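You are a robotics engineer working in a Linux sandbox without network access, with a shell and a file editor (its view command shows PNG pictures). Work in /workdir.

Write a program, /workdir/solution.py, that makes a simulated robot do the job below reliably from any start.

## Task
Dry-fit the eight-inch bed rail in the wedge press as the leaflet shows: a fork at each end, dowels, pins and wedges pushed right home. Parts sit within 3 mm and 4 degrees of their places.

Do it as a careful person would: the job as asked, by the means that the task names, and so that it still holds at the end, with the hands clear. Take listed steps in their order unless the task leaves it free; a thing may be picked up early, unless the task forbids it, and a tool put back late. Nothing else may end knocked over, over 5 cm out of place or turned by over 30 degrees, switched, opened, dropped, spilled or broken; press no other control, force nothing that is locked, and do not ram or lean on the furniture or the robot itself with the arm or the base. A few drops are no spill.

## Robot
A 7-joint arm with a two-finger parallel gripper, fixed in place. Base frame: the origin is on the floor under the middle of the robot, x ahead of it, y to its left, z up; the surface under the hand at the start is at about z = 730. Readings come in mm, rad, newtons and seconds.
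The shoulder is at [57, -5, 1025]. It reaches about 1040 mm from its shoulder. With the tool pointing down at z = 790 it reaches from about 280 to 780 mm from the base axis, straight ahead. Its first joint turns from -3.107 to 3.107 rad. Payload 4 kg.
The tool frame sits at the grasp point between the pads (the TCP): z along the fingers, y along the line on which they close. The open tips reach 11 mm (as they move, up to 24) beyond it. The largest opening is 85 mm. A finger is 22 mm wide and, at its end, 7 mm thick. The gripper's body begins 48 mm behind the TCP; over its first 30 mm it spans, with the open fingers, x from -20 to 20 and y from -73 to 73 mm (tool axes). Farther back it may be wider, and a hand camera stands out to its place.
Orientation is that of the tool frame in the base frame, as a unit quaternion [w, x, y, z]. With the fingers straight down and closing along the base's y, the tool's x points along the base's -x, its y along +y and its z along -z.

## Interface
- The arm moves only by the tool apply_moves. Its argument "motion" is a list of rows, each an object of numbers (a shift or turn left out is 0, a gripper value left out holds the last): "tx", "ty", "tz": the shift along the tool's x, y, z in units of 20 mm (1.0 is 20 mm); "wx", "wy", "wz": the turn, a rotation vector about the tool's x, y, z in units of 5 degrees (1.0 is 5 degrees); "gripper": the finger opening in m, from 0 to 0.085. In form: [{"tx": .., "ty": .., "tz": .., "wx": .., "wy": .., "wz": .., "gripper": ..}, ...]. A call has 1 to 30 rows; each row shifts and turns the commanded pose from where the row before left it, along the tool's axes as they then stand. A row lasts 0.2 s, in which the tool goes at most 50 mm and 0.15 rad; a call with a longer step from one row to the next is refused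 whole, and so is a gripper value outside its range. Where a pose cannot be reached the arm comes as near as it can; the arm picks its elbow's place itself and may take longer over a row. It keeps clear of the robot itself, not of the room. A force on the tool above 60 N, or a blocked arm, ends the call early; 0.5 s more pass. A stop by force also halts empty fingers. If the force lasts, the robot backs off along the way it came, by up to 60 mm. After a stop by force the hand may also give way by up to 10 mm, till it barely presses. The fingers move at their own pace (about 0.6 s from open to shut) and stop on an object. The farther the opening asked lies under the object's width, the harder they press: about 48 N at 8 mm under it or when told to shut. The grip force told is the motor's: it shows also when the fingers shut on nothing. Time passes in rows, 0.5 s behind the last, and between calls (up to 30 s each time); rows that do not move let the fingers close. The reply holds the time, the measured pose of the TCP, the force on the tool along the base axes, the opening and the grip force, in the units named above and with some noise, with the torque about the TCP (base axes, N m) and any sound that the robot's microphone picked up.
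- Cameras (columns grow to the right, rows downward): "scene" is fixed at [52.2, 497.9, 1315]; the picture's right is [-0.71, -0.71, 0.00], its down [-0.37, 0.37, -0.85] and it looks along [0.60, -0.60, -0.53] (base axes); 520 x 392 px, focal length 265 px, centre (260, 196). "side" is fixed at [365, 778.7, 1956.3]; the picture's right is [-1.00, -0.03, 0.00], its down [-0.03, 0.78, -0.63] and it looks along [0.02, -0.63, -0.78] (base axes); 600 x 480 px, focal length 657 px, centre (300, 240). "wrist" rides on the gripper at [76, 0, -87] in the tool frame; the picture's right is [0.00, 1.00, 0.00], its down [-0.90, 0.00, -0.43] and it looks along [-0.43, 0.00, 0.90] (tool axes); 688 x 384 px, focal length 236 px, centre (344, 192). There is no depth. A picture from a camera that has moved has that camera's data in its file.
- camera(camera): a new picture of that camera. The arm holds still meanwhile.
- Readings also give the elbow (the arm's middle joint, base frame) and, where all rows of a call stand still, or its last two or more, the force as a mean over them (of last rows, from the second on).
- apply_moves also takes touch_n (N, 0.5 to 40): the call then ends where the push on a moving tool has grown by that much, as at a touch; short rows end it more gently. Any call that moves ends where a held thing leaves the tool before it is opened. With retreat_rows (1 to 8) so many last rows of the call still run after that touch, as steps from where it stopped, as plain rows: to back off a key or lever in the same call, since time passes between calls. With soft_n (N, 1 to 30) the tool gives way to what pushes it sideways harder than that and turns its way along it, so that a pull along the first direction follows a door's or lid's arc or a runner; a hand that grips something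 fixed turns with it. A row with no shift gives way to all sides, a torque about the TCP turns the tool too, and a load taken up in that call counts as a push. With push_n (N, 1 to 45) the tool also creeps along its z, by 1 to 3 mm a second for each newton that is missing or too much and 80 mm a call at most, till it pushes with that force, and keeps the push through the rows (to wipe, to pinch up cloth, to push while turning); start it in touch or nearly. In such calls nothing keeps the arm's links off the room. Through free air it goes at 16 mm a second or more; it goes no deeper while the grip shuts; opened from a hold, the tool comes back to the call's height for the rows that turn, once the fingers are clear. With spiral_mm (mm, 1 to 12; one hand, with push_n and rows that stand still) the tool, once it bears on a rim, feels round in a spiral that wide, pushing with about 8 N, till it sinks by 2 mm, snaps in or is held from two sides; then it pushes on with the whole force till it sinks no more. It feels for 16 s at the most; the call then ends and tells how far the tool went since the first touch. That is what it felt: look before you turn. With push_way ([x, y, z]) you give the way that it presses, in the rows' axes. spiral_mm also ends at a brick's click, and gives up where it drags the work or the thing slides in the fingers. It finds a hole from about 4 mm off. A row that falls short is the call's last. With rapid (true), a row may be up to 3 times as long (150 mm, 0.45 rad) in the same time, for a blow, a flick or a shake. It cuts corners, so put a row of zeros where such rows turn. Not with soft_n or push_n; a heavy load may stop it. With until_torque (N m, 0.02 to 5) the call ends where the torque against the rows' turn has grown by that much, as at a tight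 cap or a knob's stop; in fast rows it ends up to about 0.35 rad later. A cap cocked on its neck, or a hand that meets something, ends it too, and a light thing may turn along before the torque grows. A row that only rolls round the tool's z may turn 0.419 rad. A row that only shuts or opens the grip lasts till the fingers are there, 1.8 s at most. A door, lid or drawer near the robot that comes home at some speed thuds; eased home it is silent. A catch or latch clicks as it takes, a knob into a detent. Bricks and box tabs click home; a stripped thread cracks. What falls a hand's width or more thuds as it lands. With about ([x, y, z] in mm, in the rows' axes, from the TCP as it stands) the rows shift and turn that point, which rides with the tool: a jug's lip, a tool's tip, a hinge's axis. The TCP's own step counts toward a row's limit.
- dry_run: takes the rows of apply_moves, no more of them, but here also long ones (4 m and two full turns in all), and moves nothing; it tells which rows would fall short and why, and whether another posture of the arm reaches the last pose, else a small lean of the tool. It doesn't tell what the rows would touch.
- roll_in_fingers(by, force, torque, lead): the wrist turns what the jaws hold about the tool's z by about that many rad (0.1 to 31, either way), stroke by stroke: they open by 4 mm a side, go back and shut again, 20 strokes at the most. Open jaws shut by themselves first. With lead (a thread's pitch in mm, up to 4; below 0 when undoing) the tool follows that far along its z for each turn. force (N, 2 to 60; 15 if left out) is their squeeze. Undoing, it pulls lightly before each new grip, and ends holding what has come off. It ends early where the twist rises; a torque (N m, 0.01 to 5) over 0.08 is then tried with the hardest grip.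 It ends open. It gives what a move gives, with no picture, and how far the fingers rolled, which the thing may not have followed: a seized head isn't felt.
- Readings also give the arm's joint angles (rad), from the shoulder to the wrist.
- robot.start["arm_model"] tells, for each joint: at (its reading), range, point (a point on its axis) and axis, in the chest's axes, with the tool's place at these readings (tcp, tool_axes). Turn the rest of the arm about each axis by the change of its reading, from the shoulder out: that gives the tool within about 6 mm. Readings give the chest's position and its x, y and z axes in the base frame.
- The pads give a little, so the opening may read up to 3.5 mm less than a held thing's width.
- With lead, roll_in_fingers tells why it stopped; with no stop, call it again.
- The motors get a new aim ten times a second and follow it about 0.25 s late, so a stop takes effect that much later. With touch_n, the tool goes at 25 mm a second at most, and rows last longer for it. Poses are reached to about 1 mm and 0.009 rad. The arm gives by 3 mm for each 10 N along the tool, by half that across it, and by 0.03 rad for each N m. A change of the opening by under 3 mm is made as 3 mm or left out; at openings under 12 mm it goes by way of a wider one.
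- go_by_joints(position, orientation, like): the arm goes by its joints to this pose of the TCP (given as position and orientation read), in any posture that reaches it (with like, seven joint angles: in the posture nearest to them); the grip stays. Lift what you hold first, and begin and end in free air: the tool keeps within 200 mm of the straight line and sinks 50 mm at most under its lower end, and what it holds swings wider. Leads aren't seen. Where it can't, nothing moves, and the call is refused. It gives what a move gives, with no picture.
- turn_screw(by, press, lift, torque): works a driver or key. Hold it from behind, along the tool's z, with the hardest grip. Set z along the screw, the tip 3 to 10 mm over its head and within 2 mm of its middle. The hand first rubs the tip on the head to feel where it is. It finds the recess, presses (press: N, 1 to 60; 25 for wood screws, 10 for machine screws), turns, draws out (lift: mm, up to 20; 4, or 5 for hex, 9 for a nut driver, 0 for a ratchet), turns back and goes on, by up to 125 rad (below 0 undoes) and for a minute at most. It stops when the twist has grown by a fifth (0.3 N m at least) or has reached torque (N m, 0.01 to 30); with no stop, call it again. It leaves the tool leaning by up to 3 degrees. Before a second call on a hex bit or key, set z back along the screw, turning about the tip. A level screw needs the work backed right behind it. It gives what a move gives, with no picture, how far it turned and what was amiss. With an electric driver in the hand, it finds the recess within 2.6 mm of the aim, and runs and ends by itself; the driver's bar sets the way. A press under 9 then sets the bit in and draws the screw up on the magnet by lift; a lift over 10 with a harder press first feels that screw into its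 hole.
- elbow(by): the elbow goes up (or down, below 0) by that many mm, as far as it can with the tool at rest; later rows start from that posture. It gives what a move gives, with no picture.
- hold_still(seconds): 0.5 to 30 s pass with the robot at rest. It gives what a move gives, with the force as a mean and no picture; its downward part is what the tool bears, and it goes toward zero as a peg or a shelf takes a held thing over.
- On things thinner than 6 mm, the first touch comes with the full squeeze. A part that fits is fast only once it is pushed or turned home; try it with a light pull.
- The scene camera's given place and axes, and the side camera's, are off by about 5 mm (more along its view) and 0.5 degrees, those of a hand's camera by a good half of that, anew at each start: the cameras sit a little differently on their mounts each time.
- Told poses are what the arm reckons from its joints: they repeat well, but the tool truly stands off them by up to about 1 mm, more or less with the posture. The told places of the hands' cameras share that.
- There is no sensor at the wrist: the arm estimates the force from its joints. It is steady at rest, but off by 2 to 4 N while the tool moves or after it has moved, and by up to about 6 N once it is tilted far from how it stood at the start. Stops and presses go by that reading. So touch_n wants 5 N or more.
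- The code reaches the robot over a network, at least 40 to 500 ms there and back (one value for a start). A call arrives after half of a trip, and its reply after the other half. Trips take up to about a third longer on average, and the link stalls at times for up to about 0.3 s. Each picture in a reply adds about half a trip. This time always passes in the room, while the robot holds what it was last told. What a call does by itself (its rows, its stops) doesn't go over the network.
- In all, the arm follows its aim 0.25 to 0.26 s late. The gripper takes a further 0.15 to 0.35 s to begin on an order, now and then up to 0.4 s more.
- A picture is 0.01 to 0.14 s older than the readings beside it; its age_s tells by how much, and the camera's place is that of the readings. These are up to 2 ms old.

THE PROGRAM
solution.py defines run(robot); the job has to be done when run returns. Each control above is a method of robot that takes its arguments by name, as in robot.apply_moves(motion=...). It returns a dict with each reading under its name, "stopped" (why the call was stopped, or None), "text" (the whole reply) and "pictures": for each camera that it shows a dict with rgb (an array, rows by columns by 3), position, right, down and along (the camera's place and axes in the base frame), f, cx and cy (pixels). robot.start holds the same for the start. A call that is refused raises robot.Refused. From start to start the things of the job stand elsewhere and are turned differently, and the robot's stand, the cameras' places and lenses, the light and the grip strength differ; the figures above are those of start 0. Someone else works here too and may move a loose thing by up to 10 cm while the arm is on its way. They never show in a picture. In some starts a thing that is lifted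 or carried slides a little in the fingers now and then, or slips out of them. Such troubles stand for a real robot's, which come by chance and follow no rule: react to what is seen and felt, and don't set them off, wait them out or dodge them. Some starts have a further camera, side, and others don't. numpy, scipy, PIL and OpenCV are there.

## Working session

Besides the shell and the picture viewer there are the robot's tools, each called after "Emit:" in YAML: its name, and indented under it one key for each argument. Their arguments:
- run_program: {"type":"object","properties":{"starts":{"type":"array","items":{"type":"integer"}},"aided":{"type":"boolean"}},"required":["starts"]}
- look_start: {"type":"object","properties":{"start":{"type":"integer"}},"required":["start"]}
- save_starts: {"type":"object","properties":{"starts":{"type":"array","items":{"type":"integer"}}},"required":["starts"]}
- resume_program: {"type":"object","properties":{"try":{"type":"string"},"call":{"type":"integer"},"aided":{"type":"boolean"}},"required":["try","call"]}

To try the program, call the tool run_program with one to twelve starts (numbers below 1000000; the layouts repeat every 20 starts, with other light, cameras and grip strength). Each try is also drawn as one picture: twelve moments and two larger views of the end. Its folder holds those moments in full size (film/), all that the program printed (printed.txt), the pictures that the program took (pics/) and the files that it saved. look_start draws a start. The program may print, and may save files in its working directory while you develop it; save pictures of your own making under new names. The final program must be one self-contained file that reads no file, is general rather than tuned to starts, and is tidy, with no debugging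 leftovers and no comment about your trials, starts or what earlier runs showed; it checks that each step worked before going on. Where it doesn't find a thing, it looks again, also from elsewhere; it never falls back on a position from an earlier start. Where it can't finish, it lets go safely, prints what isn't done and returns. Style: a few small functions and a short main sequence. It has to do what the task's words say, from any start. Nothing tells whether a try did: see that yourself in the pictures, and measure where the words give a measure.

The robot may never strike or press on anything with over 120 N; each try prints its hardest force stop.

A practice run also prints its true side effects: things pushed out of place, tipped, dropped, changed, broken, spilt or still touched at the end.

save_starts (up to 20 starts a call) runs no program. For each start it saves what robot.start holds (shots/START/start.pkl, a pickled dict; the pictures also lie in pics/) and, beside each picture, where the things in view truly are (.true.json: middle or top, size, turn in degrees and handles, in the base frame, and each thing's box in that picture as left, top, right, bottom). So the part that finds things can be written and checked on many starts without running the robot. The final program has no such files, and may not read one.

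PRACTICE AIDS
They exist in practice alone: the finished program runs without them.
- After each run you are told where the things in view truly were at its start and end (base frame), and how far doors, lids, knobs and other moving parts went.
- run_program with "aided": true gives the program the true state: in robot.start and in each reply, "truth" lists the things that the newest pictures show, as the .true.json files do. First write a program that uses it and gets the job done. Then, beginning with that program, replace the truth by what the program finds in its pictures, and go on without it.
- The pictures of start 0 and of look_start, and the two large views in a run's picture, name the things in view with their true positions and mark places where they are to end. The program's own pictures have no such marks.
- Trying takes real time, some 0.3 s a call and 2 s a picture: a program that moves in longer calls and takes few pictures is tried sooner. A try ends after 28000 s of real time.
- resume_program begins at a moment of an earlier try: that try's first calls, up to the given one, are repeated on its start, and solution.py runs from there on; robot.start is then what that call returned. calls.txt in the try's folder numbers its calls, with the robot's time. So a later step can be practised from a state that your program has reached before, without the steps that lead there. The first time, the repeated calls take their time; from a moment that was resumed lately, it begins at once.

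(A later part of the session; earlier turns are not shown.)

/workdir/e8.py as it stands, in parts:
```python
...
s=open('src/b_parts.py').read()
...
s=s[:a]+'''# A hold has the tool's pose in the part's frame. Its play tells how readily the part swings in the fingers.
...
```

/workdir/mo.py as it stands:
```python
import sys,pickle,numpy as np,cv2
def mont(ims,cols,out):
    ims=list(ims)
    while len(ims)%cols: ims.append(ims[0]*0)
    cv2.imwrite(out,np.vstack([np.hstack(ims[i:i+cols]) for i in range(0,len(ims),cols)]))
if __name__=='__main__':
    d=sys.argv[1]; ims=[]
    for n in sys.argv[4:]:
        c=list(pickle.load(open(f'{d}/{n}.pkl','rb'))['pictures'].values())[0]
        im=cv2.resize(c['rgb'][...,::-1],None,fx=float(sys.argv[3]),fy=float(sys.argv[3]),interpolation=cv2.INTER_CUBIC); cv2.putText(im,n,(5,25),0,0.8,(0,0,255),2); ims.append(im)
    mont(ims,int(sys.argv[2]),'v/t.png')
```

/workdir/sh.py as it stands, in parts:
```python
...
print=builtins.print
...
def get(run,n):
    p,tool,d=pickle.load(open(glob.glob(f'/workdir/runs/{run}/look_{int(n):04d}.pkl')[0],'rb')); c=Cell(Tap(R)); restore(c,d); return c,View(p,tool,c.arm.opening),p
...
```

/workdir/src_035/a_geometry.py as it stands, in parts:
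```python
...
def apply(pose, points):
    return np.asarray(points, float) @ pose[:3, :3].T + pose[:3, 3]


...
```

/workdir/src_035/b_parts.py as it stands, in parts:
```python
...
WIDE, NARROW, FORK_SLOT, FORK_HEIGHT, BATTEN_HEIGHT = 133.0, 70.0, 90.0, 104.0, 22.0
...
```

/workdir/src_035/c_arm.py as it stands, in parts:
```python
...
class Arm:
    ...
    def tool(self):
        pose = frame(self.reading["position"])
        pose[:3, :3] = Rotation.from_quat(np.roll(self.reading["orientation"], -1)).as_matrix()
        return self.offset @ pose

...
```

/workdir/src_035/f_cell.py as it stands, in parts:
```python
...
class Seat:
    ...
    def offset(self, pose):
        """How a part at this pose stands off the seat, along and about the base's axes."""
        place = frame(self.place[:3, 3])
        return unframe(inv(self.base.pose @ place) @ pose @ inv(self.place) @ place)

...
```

```bash
cd /workdir && sed -n 55,77p runs/035_start202/calls.txt | tr '\n' ';'; ls runs/035_start202 | grep -v look_ ; ls runs/035_start202/film; python - <<'E'
from sh import *
for n in (60,66,68,70,72):
    c,v,p=get('035_start202',n); s=c.seats[0]; h=c.held
    print(n,s.offset(v.tool@h.grip),'aim',s.offset(c.arm.aim@h.grip),'top in tool',apply(h.grip,(0,0,WIDE)),c.arm.force,c.arm.reading['wrist_torque'],c.arm.reading['joint angles'])
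E
python sh.py 035_start202 1.2 2 0,0,688,384 60 66 70 72
```

```text
55 130.6 s apply_moves;56 132.4 s apply_moves;57 132.8 s camera;58 134.3 s apply_moves;59 135.8 s apply_moves;60 136.2 s camera;61 140.5 s apply_moves;62 143.2 s apply_moves;63 145.7 s apply_moves;64 148.4 s apply_moves;65 150.1 s apply_moves;66 150.6 s camera;67 154.7 s apply_moves;68 155.1 s camera;69 157.4 s apply_moves;70 157.8 s camera;71 161.0 s apply_moves;72 161.6 s camera;73 163.9 s apply_moves;74 165.0 s apply_moves;75 165.9 s apply_moves;76 168.1 s apply_moves;77 170.0 s apply_moves;calls.txt
film
film.png
log.txt
pics
printed.txt
solution.py
state_0.pkl
00_0s.png
01_82s.png
02_285s.png
03_552s.png
04_932s.png
05_1416s.png
06_1933s.png
07_2926s.png
08_3415s.png
09_3986s.png
10_4902s.png
11_5658s.png
60 [361.87  22.69  34.77   0.35  -0.04 -90.01] aim [361.02  23.18  34.03   0.22   0.09 -90.06] top in tool [  0.46  -0.2  -10.53] [-1.5  1.8 -4.3] [-0.35, -0.17, -0.06] [-0.133, 0.927, -0.059, 0.848, 0.042, 1.368, -0.695]
66 [ 0.39 64.17 61.45 -0.21 -0.28  0.37] aim [-0.03 64.61 61.88 -0.08 -0.07  0.14] top in tool [ 0.81 -0.03 10.7 ] [ 0.3  0.4 -5.8] [-0.18, 0.09, 0.04] [-0.911, 0.466, -0.314, 1.59, 0.15, 1.105, 1.354]
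68 [ 0.28  0.25 61.95 -0.05 -0.3   0.09] aim [-0.52 -0.03 61.93 -0.01 -0.02  0.01] top in tool [ 0.8  -0.   19.98] [-0.9  1.5 -5.1] [-0.35, 0.17, 0.05] [-0.878, 0.599, -0.293, 1.326, 0.168, 1.241, 1.367]
70 [ 1.99 -0.06 44.08 -0.04 -0.31  0.09] aim [ 0.8  -0.21 44.09 -0.03 -0.04  0.04] top in tool [ 0.8   0.03 19.97] [ 1.6 -0.2 -4.6] [-0.12, 0.42, 0.22] [-0.874, 0.614, -0.29, 1.36, 0.173, 1.19, 1.358]
72 [ 0.17  0.08 34.48 -0.05 -0.85  0.13] aim [-0.29  0.44 32.07 -0.02 -0.04  0.03] top in tool [ 0.8   0.03 19.97] [-2.1 -3.   1.2] [0.44, 0.13, 0.24] [-0.888, 0.623, -0.291, 1.377, 0.168, 1.164, 1.37]
```

View /workdir/v/t.png

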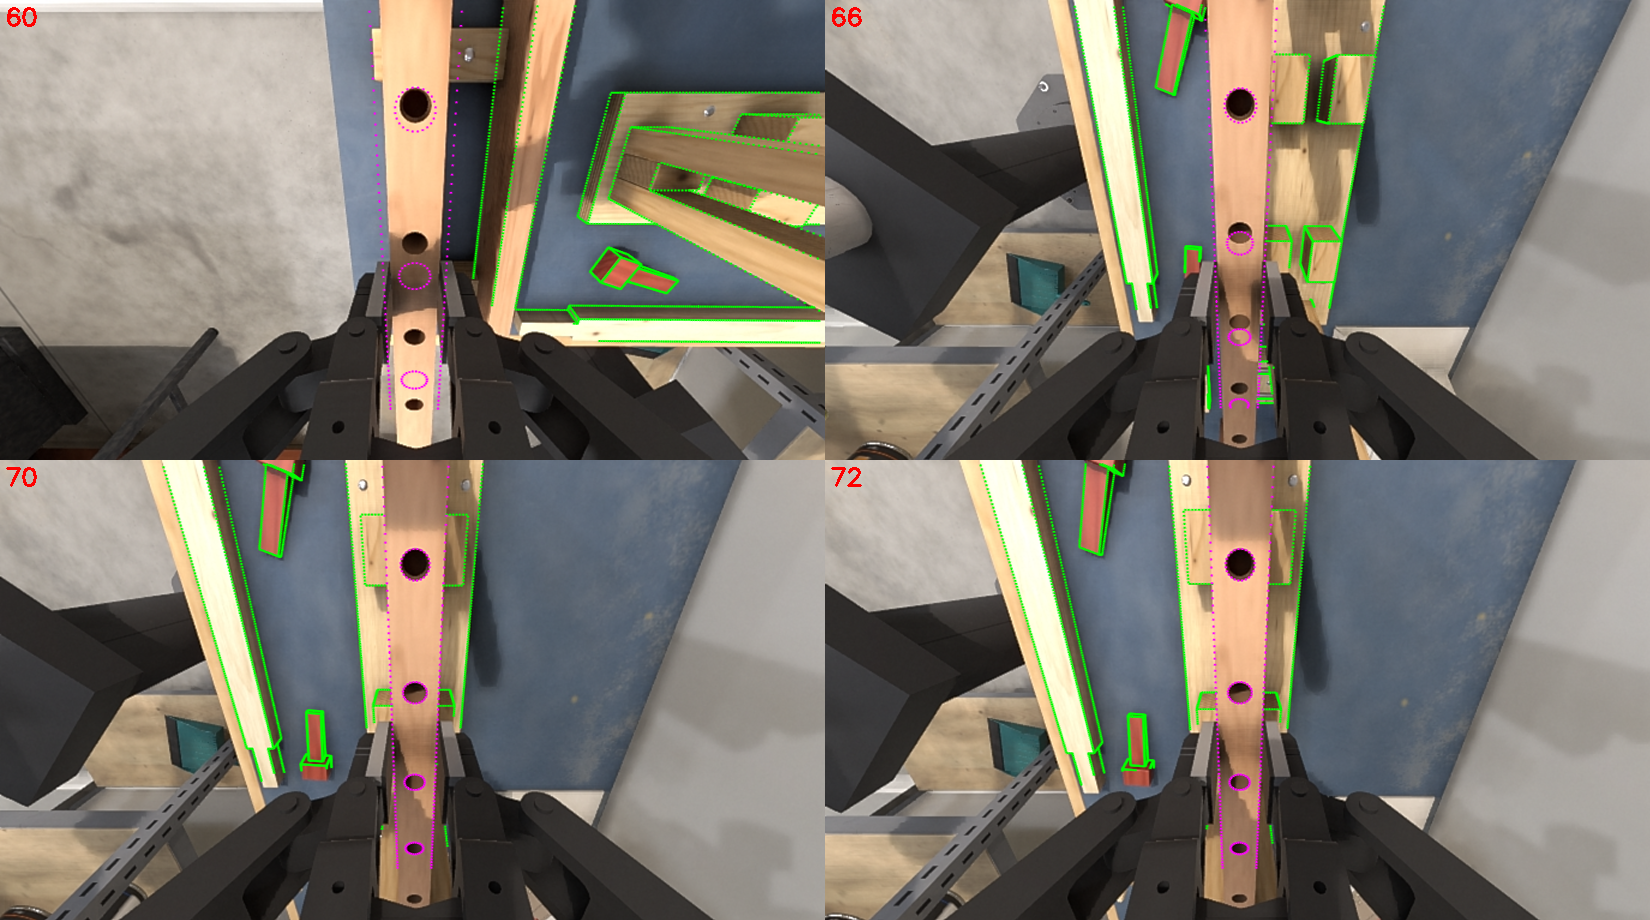

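```bash
cd /workdir && wc -l src/*.py && cat src/a_geometry.py src/b_parts.py src/c_arm.py
```

```text
  198 src/a_geometry.py
  162 src/b_parts.py
  137 src/c_arm.py
  272 src/d_vision.py
  121 src/e_plan.py
  135 src/f_cell.py
  150 src/g_find.py
  298 src/h_job.py
 1473 total
"""Dry-fit the eight-inch bed rail in the wedge press.

Every part has a small solid model. The models are found in the hand camera's
pictures by colour and fitted to their edges, on the bench and in the fingers.
Lengths are in mm, angles in degrees, and poses are 4 x 4 matrices.
"""
import collections
import contextlib
import copy
import functools
import itertools

import cv2
import numpy as np
from numpy.linalg import inv, norm
from scipy.spatial.transform import Rotation

BENCH_Z = 730.0
BOTH = (1, -1)
FAR = 30.0


class Trouble(Exception):
    """A step did not work, and may be tried again."""


class Stuck(Exception):
    """The job can't be finished."""


# ---------------------------------------------------------------- geometry

def frame(place=(0, 0, 0), turn=(0, 0, 0)):
    """The pose with this position and this rotation vector."""
    pose = np.eye(4)
    pose[:3, :3] = Rotation.from_rotvec(np.radians(turn)).as_matrix()
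    pose[:3, 3] = place
    return pose


def shift(x=0, y=0, z=0):
    return frame((x, y, z))


def spin(x=0, y=0, z=0):
    return frame(turn=(x, y, z))


def unframe(pose):
    """Position and rotation vector of a pose, as six numbers."""
    return np.r_[pose[:3, 3], np.degrees(Rotation.from_matrix(pose[:3, :3]).as_rotvec())]


def tool_pose(place, yaw, tilt=0, lean=0):
    """Fingers down with the camera on the side of yaw, then tipped toward that side by tilt."""
    return frame(place, (0, 0, yaw)) @ spin(x=180) @ spin(lean, tilt)


def apply(pose, points):
    return np.asarray(points, float) @ pose[:3, :3].T + pose[:3, 3]


def unit(vectors):
    return vectors / (norm(vectors, axis=-1, keepdims=True) + 1e-12)


def heading(vector):
    return np.degrees(np.arctan2(vector[1], vector[0]))


def wrap(angle):
    return (angle + 180) % 360 - 180


class Solid:
    """A convex body between two matching rings of corners."""

    def __init__(self, ring_a, ring_b, round_sides=False):
        a, b = np.array(ring_a, float), np.array(ring_b, float)
        n, after = len(a), np.roll(np.arange(len(a)), -1)
        self.corners = np.vstack([a, b])
        ends = [np.cross(r[n // 3] - r[0], r[2 * n // 3] - r[0]) for r in (a, b)]
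        normals = unit(np.vstack([np.cross(b[after] - a, b - a[after]), ends]))
        anchors = np.vstack([a, a[0], b[0]])
        normals *= np.sign(np.sum(normals * (anchors - self.corners.mean(0)), 1))[:, None]
        self.planes = np.c_[normals, -np.sum(normals * anchors, 1)]
        self.edges = [edge for i, j in enumerate(after) for edge in (
            (a[i], a[j], normals[i], normals[n], True),
            (b[i], b[j], normals[i], normals[n + 1], True),
            (a[i], b[i], normals[i], normals[i - 1 if i else n - 1], not round_sides))]

    def heights(self, points):
        """How far each point lies outside each face."""
        return points @ self.planes[:, :3].T + self.planes[:, 3]

    def hides(self, points, eye):
        near, far = self.heights(points) + 0.15, self.heights(eye) + 0.15
        cut = near / (near - far + 1e-12)
        enter = np.where(near > 0, np.where(far < 0, cut, 2), 0).max(1)
        return enter < np.where((near < 0) & (far > 0), cut, 1).min(1)


def slab(outline, x):
    """The solid with this outline in y and z, between two values of x."""
    return Solid(*[[(end, y, z) for y, z in outline] for end in x])


def box(x, y, z):
    return slab([(y[0], z[0]), (y[1], z[0]), (y[1], z[1]), (y[0], z[1])], x)


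def circle(centre, axis, radius, n=24):
    axis = unit(np.array(axis, float))
    u = unit(np.cross(axis, (0, 1, 0) if abs(axis[1]) < 0.9 else (1, 0, 0)))
    angles = np.arange(n) * 2 * np.pi / n
    return centre + radius * (np.outer(np.cos(angles), u) + np.outer(np.sin(angles), np.cross(axis, u)))


def rod(start, end, radius, end_radius=None):
    axis = np.subtract(end, start)
    return Solid(circle(start, axis, radius), circle(end, axis, end_radius or radius), True)


class Shape:
    """Solids and hole mouths, with points along the edges that a camera can see."""

    def __init__(self, solids, holes=(), spacing=2.5, painted=None):
        self.solids, self.painted = solids, painted or self
        self.corners = np.vstack([solid.corners for solid in solids])
        self.middle = (self.corners.min(0) + self.corners.max(0)) / 2
        self.radius = norm(self.corners - self.middle, axis=1).max()
        edges = [edge for solid in solids for edge in solid.edges]
        for centre, normal, radius in holes:
            rim = circle(centre, normal, radius)
            edges += [(p, q, normal, normal, True) for p, q in zip(rim, np.roll(rim, 1, 0))]
        rows = []
        for p, q, face_a, face_b, sharp in edges:
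            n = max(1, round(norm(q - p) / spacing))
            rows += [np.r_[p + (q - p) * (i + 0.5) / n, unit(q - p), face_a, face_b, sharp, norm(q - p) / n]
                     for i in range(n)]
        rows = np.array(rows)
        filled = sum(self.distance(rows[:, :3] + 0.3 * (a * rows[:, 6:9] + b * rows[:, 9:12])) < -0.01
                     for a, b in ((1, -1), (-1, 1), (1, 1)))
        rows = rows[filled % 2 == 0]
        self.points, self.tangents, self.faces_a, self.faces_b = np.hsplit(rows[:, :12], 4)
        self.sharp, self.lengths = rows[:, 12] > 0, rows[:, 13]
        self.skin = self.points[np.unique(np.round(self.points / 7), axis=0, return_index=True)[1]]
        self.core = solids[0].corners.mean(0)

    def flesh(self):
        """Some points that lie well inside the painted body."""
        points = np.random.default_rng(0).uniform(self.corners.min(0), self.corners.max(0), (900, 3))
        return points[self.painted.distance(points) < -1][:20]

    def distance(self, points):
        """A lower bound of the points' distance from the shape, below 0 inside it."""
        return np.min([solid.heights(points).max(1) for solid in self.solids], 0)

    def facing(self, eye):
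        """The numbers of the edge points that are turned to this eye."""
        rays = unit(eye - self.points)
        a, b = np.sum(rays * self.faces_a, 1), np.sum(rays * self.faces_b, 1)
        return np.flatnonzero(np.where(self.sharp, np.maximum(a, b) > np.where(a == b, 0.25, 0.02), a * b < 0))

    def hides(self, points, eye):
        """Which of the points lie behind the shape for this eye."""
        near = norm(np.cross(unit(points - eye), self.middle - eye), axis=1) < self.radius
        if near.any():
            near[near] = np.any([solid.hides(points[near], eye) for solid in self.solids], 0)
        return near


def finger_reach(opening):
    """How far the finger tips stand beyond the TCP."""
    return np.interp(opening, (0, 10, 20, 32, 46, 60, 72, 85), (23.8, 24, 23.8, 23.1, 21.4, 18.7, 15.6, 11))


@functools.cache
def gripper_shape(opening):
    """The gripper's body and fingers, in the tool frame."""
    half, tip = opening / 2, finger_reach(opening)
    knuckle = np.interp(opening, (0, 46), (66, 76)), np.interp(opening, (0, 46, 85), (-62, -78, -95))
    solids = [box((-20, 20), (-42, 42), (-100, -49))]
    for s in BOTH:
        solids += [
            box((-11.3, 11.3), (s * half, s * (half + 7.5)), (tip - 38, tip)),
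            slab([(s * (half + y), tip - z) for y, z in ((7, 2), (13, 8), (17, 40), (7, 40))], (-9, 9)),
            slab([(s * (half + 1), tip - 43), (s * (half + 5), tip - 38), (s * (half + 33), tip - 43),
                  (s * knuckle[0], knuckle[1]), (s * 8, -80)], (-17, 17))]
    return Shape(solids, spacing=6)


WRIST_SHAPE = Shape(
    [rod((0, 0, -92), (0, 0, -300), 40), box((-54, -25), (-18, 18), (-127, -80)),
     box((40, 86), (-48, 48), (-168, -136)),
     Solid(*[[(x, y, z) for x, z in ((60, -98), (91, -82), (103, -106), (72, -124))] for y in (-17, 17)])],
    spacing=6)

# ---------------------------------------------------------------- the parts
# Frames have z up and x along the press. The press's y points to the robot.

POST_X, POST_INNER, POST_OUTER, POST_FRONT, POST_TOP = 173.1, 158.2, 188.0, 30.2, 295.0
BASE_TOP, BLOCK_TOP, PIN_Z, FORK_X = 18.0, 55.5, 273.6, 128.0
WIDE, NARROW, FORK_SLOT, FORK_HEIGHT, BATTEN_HEIGHT = 133.0, 70.0, 90.0, 104.0, 22.0
DOWEL_HOLES = (-120, 120, -72, 72, -24, 24)

PRESS = Shape(
    [box((-200, 200), (-55, 55), (0, BASE_TOP))]
    + [box((a * 55.4, a * 104.7), (b * 10.5, b * 39.8), (BASE_TOP, BLOCK_TOP)) for a in BOTH for b in BOTH]
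    + [box((a * POST_INNER, a * POST_OUTER), (b * 10.3, b * POST_FRONT), (BASE_TOP, POST_TOP))
       for a in BOTH for b in BOTH]
    + [box((a * 151.8, a * POST_OUTER), (-10.3, 10.3), (BASE_TOP, 57)) for a in BOTH],
    [((a * POST_X, b * y, PIN_Z), (0, b * side, 0), 5.4)
     for a in BOTH for b in BOTH for y, side in ((POST_FRONT, 1), (10.3, -1))])
WIDE_BOARD = Shape([box((-150, 150), (-9.8, 9.8), (0, WIDE))], [((x, 0, WIDE), (0, 0, 1), 4.95) for x in DOWEL_HOLES])
NARROW_BOARD = Shape([box((-150, 150), (-9.7, 9.7), (0, NARROW))])
BATTEN = Shape([box((-156.8, 156.8), (-16, 16), (0, BATTEN_HEIGHT))]
               + [box((a * 156.8, a * 218), (-9.4, 9.4), (0, BATTEN_HEIGHT)) for a in BOTH])
FORK = Shape([box((-14.7, 14.7), (-23, 23), (FORK_SLOT, FORK_HEIGHT))]
             + [box((-14.7, 14.7), (b * 10.6, b * 23), (0, FORK_SLOT)) for b in BOTH], spacing=1.5)
WEDGE = Shape([box((0, 24), (-16, 16), (0, 20)),
               Solid(*[[(-66.3, y, 0), (0, y, 0), (0, y, 12), (-66.3, y, 6)] for y in (-8.8, 8.8)])], spacing=1.5)
KNOB = Shape([rod((0, 0, 0), (22.3, 0, 0), 10.7)])
PIN = Shape(KNOB.solids + [rod((0, 0, 0), (-69, 0, 0), 4.9), rod((-69, 0, 0), (-72.5, 0, 0), 4.9, 3)],
            spacing=1.5, painted=KNOB)
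DOWEL = Shape([rod((0, 0, 3), (0, 0, 41), 4.65), rod((0, 0, 3), (0, 0, 0.2), 4.65, 3.2),
               rod((0, 0, 41), (0, 0, 43.8), 4.65, 3.2)], spacing=1.5)
DOWEL_BLOCK = Shape([box((-60, 60), (-38, 38), (0, 18))])
PIN_CRADLE = Shape([box((-45, 45), (-24, 24), (0, 26))])
DOWEL_SEATS = [(x, y, 4) for x in (44, 0, -44) for y in (22, -22)]
LEAFLET = Shape([slab([(0, 1), (-152, 264), (-153, 263.4), (-1, 0.4)], (-212, 212))], spacing=6)
BENCH = Shape([box((-830, 430), (-275, 235), (-40, 0))], spacing=999)
WALL_AND_SHELVES = Shape([box((-900, 700), (-400, -280), (-40, 900)), box((-900, -335), (420, 900), (-40, 900))],
                         spacing=999)
RACK = Shape([box((259, 391), (y - 15, y + 15), (0, 38)) for y in (-78, 122)], spacing=6)
ROBOT_COLUMN = Shape([rod((60, 0, 600), (60, 0, 1120), 60)], spacing=25)

# A tone is log(red / green), log(green / blue) and log(green). A colour runs from a shaded to a lit tone.
TONES = np.float32([[1, 0, 0], [-1, 1, 1], [0, -1, 0]])
MAT_TONE = (-0.25, -0.32, -2.21)
PINE = (0.58, 0.86, -2.8), (0.28, 0.52, -0.4)
BEECH = (0.40, 0.68, -2.2), (0.23, 0.42, -0.4)
CHERRY = (0.85, 0.77, -3.1), (0.38, 0.47, -0.4)
MAPLE = (0.16, 0.31, -1.2), (0.10, 0.27, 0.0)
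WALNUT = (0.77, 0.50, -4.7), (0.69, 0.49, -2.6)
BLUE = (-1.0, -1.07, -3.1), (-0.65, -0.81, -1.4)
RED = (1.55, 0.33, -3.1), (1.0, 0.20, -1.4)


class Thing:
    """A part or a fixture. While it is held, grip is its pose in the tool frame."""

    def __init__(self, name, shape, colour=None, rise=0, pose=None):
        self.name, self.shape, self.colour, self.rest = name, shape, colour, shift(z=rise)
        self.pose, self.grip, self.hides_others = pose, None, True

    def pose_at(self, tool):
        return self.pose if self.grip is None else tool @ self.grip

    def put(self, pose):
        """Set the grip of a held thing, else the pose."""
        self.pose, self.grip = (pose, None) if self.grip is None else (self.pose, pose)

    @property
    def centre(self):
        return apply(self.pose, self.shape.middle)

    def distance(self, points):
        """A lower bound of the nearest point's distance from the thing, up to FAR."""
        local, corners = apply(inv(self.pose), points), self.shape.corners
        near = local[np.all((local > corners.min(0) - FAR) & (local < corners.max(0) + FAR), 1)]
        return min(FAR, self.shape.distance(near).min()) if len(near) else FAR

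    def pivot(self, tool):
        """The level frame that small moves of the thing are told in: at its middle, or between the pads."""
        at = self.pose @ frame(self.shape.middle) if self.grip is None else tool @ shift(z=14)
        return inv(self.pose_at(tool)) @ frame(at[:3, 3], (0, 0, heading(at[:3, 1]) - 90))

    def gap(self, *others):
        """The least distance from the other things, up to FAR."""
        near = [t for t in others if norm(self.centre - t.centre) < self.shape.radius + t.shape.radius + FAR]
        return min((a.distance(apply(b.pose, b.shape.skin)) for t in near for a, b in ((self, t), (t, self))),
                   default=FAR)


# A hold has the tool's pose in the part's frame. Its play tells how readily the part swings in the fingers.
Hold = collections.namedtuple("Hold", "penalty tool width opening play")

HALF_TURN = [np.eye(4), spin(z=180)]
ROLLS = [spin(x=angle) for angle in (0, 15, -15)]
SPINS = [spin(z=angle) for angle in range(0, 360, 30)]
LENGTHWISE, CROSSWISE = (0, 180), (90, -90)


def holds(pinch, width, bite, yaws=LENGTHWISE, penalty=0, play=0.25):
    """Holds from above that close on this point of a part, with the finger tips going bite beyond it."""
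    return [Hold(penalty + abs(tilt) / 2 + 14 - room,
                 tool_pose(pinch, yaw, tilt) @ shift(z=bite - finger_reach(width)), width, width + room, play)
            for tilt in (-30, -25, -20, -10, 0, 10, 20, 25, 30) for yaw in yaws for room in (14, 7)]


def holds_all_round(pinch, width, turn=(0, 0, 0), bites=(7, 3), penalty=0):
    """Holds from all sides that close on this point along the turned y, with the pads' middles or their corners."""
    spots = [(0, bite) for bite in bites] + [(side * 8.9, 2.2) for side in BOTH]
    return [Hold(penalty + 24 - bite - room + abs(aside) / 3, frame(pinch, turn) @ tool_pose((0, 0, 0), yaw, tilt)
                 @ shift(aside, 0, bite - finger_reach(width)), width, width + room, 0.25)
            for tilt in range(-180, 180, 15) for yaw in LENGTHWISE for room in (12, 5) for aside, bite in spots]


class Part(Thing):
    """A loose thing, with what is known of its kind.

    back: where it is pushed home.  spare: holds that serve only to set it down in the open.
    rise: its height where it is laid out.  falls: the turns in which it may come to lie.
    turns: moves that leave it the same.  axis: that of a round part."""

    def __init__(self, name, shape, colour, back, holds, spare=(), rise=0, falls=(), turns=HALF_TURN, axis=(0, 0, 0)):
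        super().__init__(name, shape, colour, rise)
        self.holds, self.spare = [sorted(choices, key=lambda hold: hold.penalty) for choices in (holds, spare or holds)]
        self.lies = [shift(z=-apply(turn, shape.corners)[:, 2].min()) @ turn for turn in [np.eye(4), *falls]]
        self.back, self.turns, self.axis, self.long = back, turns, np.array(axis), shape.radius > 100
        self.hold, self.origin, self.tried, self.lost = None, None, (), False

    def lay(self):
        """Take out the roll of a round part, and lay the part flat on a side that it nearly lies on."""
        pose = max((self.pose @ spin(*self.axis * angle) for angle in range(360)), key=lambda p: p[2, 2] - p[2, 0])
        up = max(((pose @ turn)[:3, :3] @ rest[2, :3] for turn in self.turns for rest in self.lies), key=lambda v: v[2])
        middle = frame(self.centre)
        self.pose = middle @ spin(*np.degrees(np.cross(up, (0, 0, 1))) * (up[2] > 0.993)) @ inv(middle) @ pose


def make_parts():
    ends = [np.eye(4), frame((0, 0, 44), (0, 180, 0))]
    flips = [frame((0, 0, BATTEN_HEIGHT), turn) for turn in ((180, 0, 0), (0, 180, 0))]
    kinds = {
        Part("wide board", WIDE_BOARD, CHERRY, (0, 0, WIDE), holds((0, 0, WIDE - 17), 20, 17, play=1), rise=4): 1,
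        Part("narrow board", NARROW_BOARD, CHERRY, (0, 0, NARROW), holds((0, 0, NARROW - 17), 20, 17, play=1),
             rise=4): 1,
        Part("batten", BATTEN, MAPLE, (0, 0, BATTEN_HEIGHT), holds((0, 0, 15), 32, 9, play=1),
             turns=HALF_TURN + flips): 1,
        Part("fork", FORK, WALNUT, (0, 0, FORK_HEIGHT), holds((0, 0, 90), 46, 13),
             holds_all_round((0, 0, 90), 46, bites=(12, 5)) + holds_all_round((0, 0, 45), 46, bites=(12, 5))
             + holds_all_round((0, 0, 95), 30, (0, 0, 90), (12, 5)),
             falls=[spin(y=90), spin(x=90), spin(y=180)]): 2,
        Part("wedge", WEDGE, RED, (25, 0, 20), holds((15, 0, 13), 32, 7),
             holds((12, 0, 16), 24, 2.5, CROSSWISE) + holds((12, 0, 16), 24, 2.5, (72, -72, 108, -108), 6)
             + holds_all_round((12, 0, 10), 32) + holds_all_round((12, 0, 16), 24, (0, 0, 90), (3,)),
             falls=[spin(y=90), spin(y=-6.2) @ spin(x=90), spin(y=-6.2) @ spin(x=-90), spin(y=-12) @ spin(x=180)],
             turns=[np.eye(4)]): 2,
        Part("pin", PIN, BLUE, (23.2, 0, 10.7), holds((14, 0, 0), 22, 10) + holds((14, 0, 0), 22, 4.5, penalty=25),
             holds_all_round((11, 0, 0), 22) + holds_all_round((-25, 0, 0), 10, bites=(3,)),
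             rise=25, falls=[spin(y=-4.8)], turns=ROLLS, axis=(1, 0, 0)): 2,
        Part("dowel", DOWEL, BEECH, (0, 0, 44),
             holds((0, 0, 33), 10, 10, play=0.01) + holds_all_round((0, 0, 37), 10, bites=(3,), penalty=50),
             holds_all_round((0, 0, 24), 10, bites=(3,)) + holds_all_round((0, 0, 37), 10, bites=(3,))
             + holds_all_round((0, 0, 22), 44, (90, 0, 0), (3,), 20),
             rise=4, falls=[spin(y=90)], turns=[end @ turn for end in ends for turn in SPINS],
             axis=(0, 0, 1)): len(DOWEL_HOLES)}
    return [copy.copy(part) for part, count in kinds.items() for _ in range(count)]

# ---------------------------------------------------------------- the arm

SHOULDER, UPPER_ARM, FOREARM, WRIST = np.array([60.0, 0.0, 1025.0]), 420.8, 314.4, 309.5


def bearing(place):
    return heading(place - SHOULDER)


def tool_angles(tool):
    """The yaw, tilt and lean of a tool pose, with the yaw unwrapped as the last joint turns."""
    x, y, z, w = Rotation.from_matrix((tool @ spin(x=180))[:3, :3]).as_quat()
    yaw = np.degrees(2 * np.arctan2(z, w))
    lean, tilt, _ = unframe(spin(x=180) @ spin(z=-yaw) @ tool)[3:]
    return np.array([bearing(tool[:3, 3]) + wrap(yaw - bearing(tool[:3, 3])), tilt, lean])


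def forearm(tool):
    """Elbow and wrist for this tool pose, or None if the joints don't reach it with ease."""
    to_wrist = tool[:3, 3] - WRIST * tool[:3, 2] - SHOULDER
    span = norm(to_wrist)
    if not 256 < span < 726 or norm(to_wrist[:2]) < 150:
        return None
    across = unit(np.cross((0, 0, 1), to_wrist))
    along = (span ** 2 + UPPER_ARM ** 2 - FOREARM ** 2) / (2 * span)
    elbow = unit(to_wrist) * along + np.cross(unit(to_wrist), across) * np.sqrt(UPPER_ARM ** 2 - along ** 2)
    lower = unit(to_wrist - elbow)
    hinge = np.cross(lower, tool[:3, 2])
    roll = np.degrees(np.arctan2(hinge @ tool[:3, 0], -hinge @ tool[:3, 1]))
    if hinge @ across < 0.12 or lower @ tool[:3, 2] < -0.39 or abs(roll) > 165:
        return None
    return SHOULDER + elbow, SHOULDER + to_wrist


def between(start, end, step, turn):
    """Tool poses after start up to end, at most step mm and turn degrees apart."""
    a, b = [np.r_[pose[:3, 3], tool_angles(pose)] for pose in (start, end)]
    n = int(np.ceil(max(norm((b - a)[:3]) / step, norm((b - a)[3:]) / turn, 1e-3)))
    return [tool_pose(v[:3], *v[3:]) for v in np.linspace(a, b, n + 1)[1:]]


class Arm:
    """Moves the tool through poses, and keeps track of the pose that it was last told."""

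    def __init__(self, robot):
        self.robot = robot
        self.reading, self.offset = robot.start, np.eye(4)
        self.aim = self.tool

    @property
    def tool(self):
        pose = frame(self.reading["position"])
        pose[:3, :3] = Rotation.from_quat(np.roll(self.reading["orientation"], -1)).as_matrix()
        return self.offset @ pose

    @property
    def opening(self):
        return self.reading["opening"]

    @property
    def force(self):
        return np.array(self.reading["wrist_force"])

    def register(self, offset):
        """Take this as the way from the told poses to the true ones."""
        self.aim, self.offset = offset @ inv(self.offset) @ self.aim, offset

    def follow(self, poses, **options):
        """Go through the poses, one a row. Tells whether the arm came through without a stop."""
        for first in range(0, len(poses), 30):
            rows, passed = [], [self.aim]
            for pose in poses[first:first + 30]:
                row = np.round(unframe(inv(self.aim) @ pose) / (20, 20, 20, 5, 5, 5), 2)
                rows.append(dict(zip(("tx", "ty", "tz", "wx", "wy", "wz"), row.tolist())))
                passed += [self.aim @ frame(row[:3] * 20 * k, row[3:] * 5 * k) for k in np.linspace(0, 1, 41)[1:]]
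                self.aim = passed[-1]
            self.reading = self.robot.apply_moves(motion=rows, **options)
            if self.reading["stopped"] or "out of reach" in self.reading["text"]:
                place = self.tool[:3, 3]
                self.aim = min(passed, key=lambda pose: norm(pose[:3, 3] - place))
                if norm(self.aim[:3, 3] - place) > 3:
                    self.aim = self.tool
                return False
        return True

    def move(self, *goals, step=30, turn=6.5, **options):
        """Go to the goals on straight lines."""
        legs = zip((self.aim,) + goals, goals)
        return self.follow([pose for a, b in legs for pose in between(a, b, step, turn)], **options)

    def settle(self):
        """In free air the tool stands at its aim, but for the arm's scatter."""
        miss = unframe(inv(self.aim) @ self.tool)
        self.aim = self.aim @ frame(*[v * (0.35 if norm(v) < usual else 1) for v, usual in ((miss[:3], 1.2), (miss[3:], 0.6))])

    def glide(self, *goals, **options):
        """Go through free air."""
        if not self.move(*goals, **options):
            raise Trouble(f"the arm was stopped on its way: {self.reading['stopped']}")
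        self.settle()

    def shove(self, home, way, enough, limit):
        """Push toward home in small steps, and steer against the arm's sideways give. Gives the distance left.

        The push ends at the limit's force, or where less than enough is left and it meets a firm stop."""
        rest, left = self.force, (home - self.tool)[:3, 3] @ way
        for _ in range(30):
            aim = frame((3 - left) * way) @ home @ inv(self.tool) @ self.aim
            moved, before = self.move(aim, step=5), left
            force, left = (rest - self.force) @ way, (home - self.tool)[:3, 3] @ way
            print(f"  press {left:.1f}/{force:.0f}", moved, unframe(inv(home) @ self.tool), home[:3, :3].T @ (self.force - rest)) #D
            if not moved or force > limit or left < -4 or (left < enough and before - left < 1 and force > limit / 3):
                break
        return left

    def take_posture(self, pose):
        """Go to this pose by the joints, into the posture that the ways are planned for."""
        angle, told = bearing(pose[:3, 3]), inv(self.offset) @ pose
        with contextlib.suppress(self.robot.Refused):
            self.reading = self.robot.go_by_joints(
                position=told[:3, 3].tolist(),
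                orientation=np.roll(Rotation.from_matrix(told[:3, :3]).as_quat(), 1).tolist(),
                like=np.radians([angle, 10, 0, 80, 0, 90, tool_angles(pose)[0] - angle]).tolist())
            self.aim = self.tool if self.reading["stopped"] else pose
        print("  POSTURE", self.reading["joint angles"], unframe(inv(pose) @ self.tool), self.reading["stopped"]) #D

    def lift_elbow(self):
        """The ways are planned for an elbow that stands over the line from shoulder to wrist."""
        joints = forearm(self.aim)
        if joints and norm(self.reading["elbow"] - joints[0]) > 50:
            print("  ELBOW", self.robot.n, norm(self.reading["elbow"] - joints[0]), self.reading["joint angles"]) #D
            self.reading = self.robot.elbow(by=300)
            print("   ->", norm(self.reading["elbow"] - joints[0]), self.reading["joint angles"]) #D

    def set_fingers(self, opening):
        self.reading = self.robot.apply_moves(motion=[{"gripper": float(np.clip(opening, 0, 85)) / 1000}])
```

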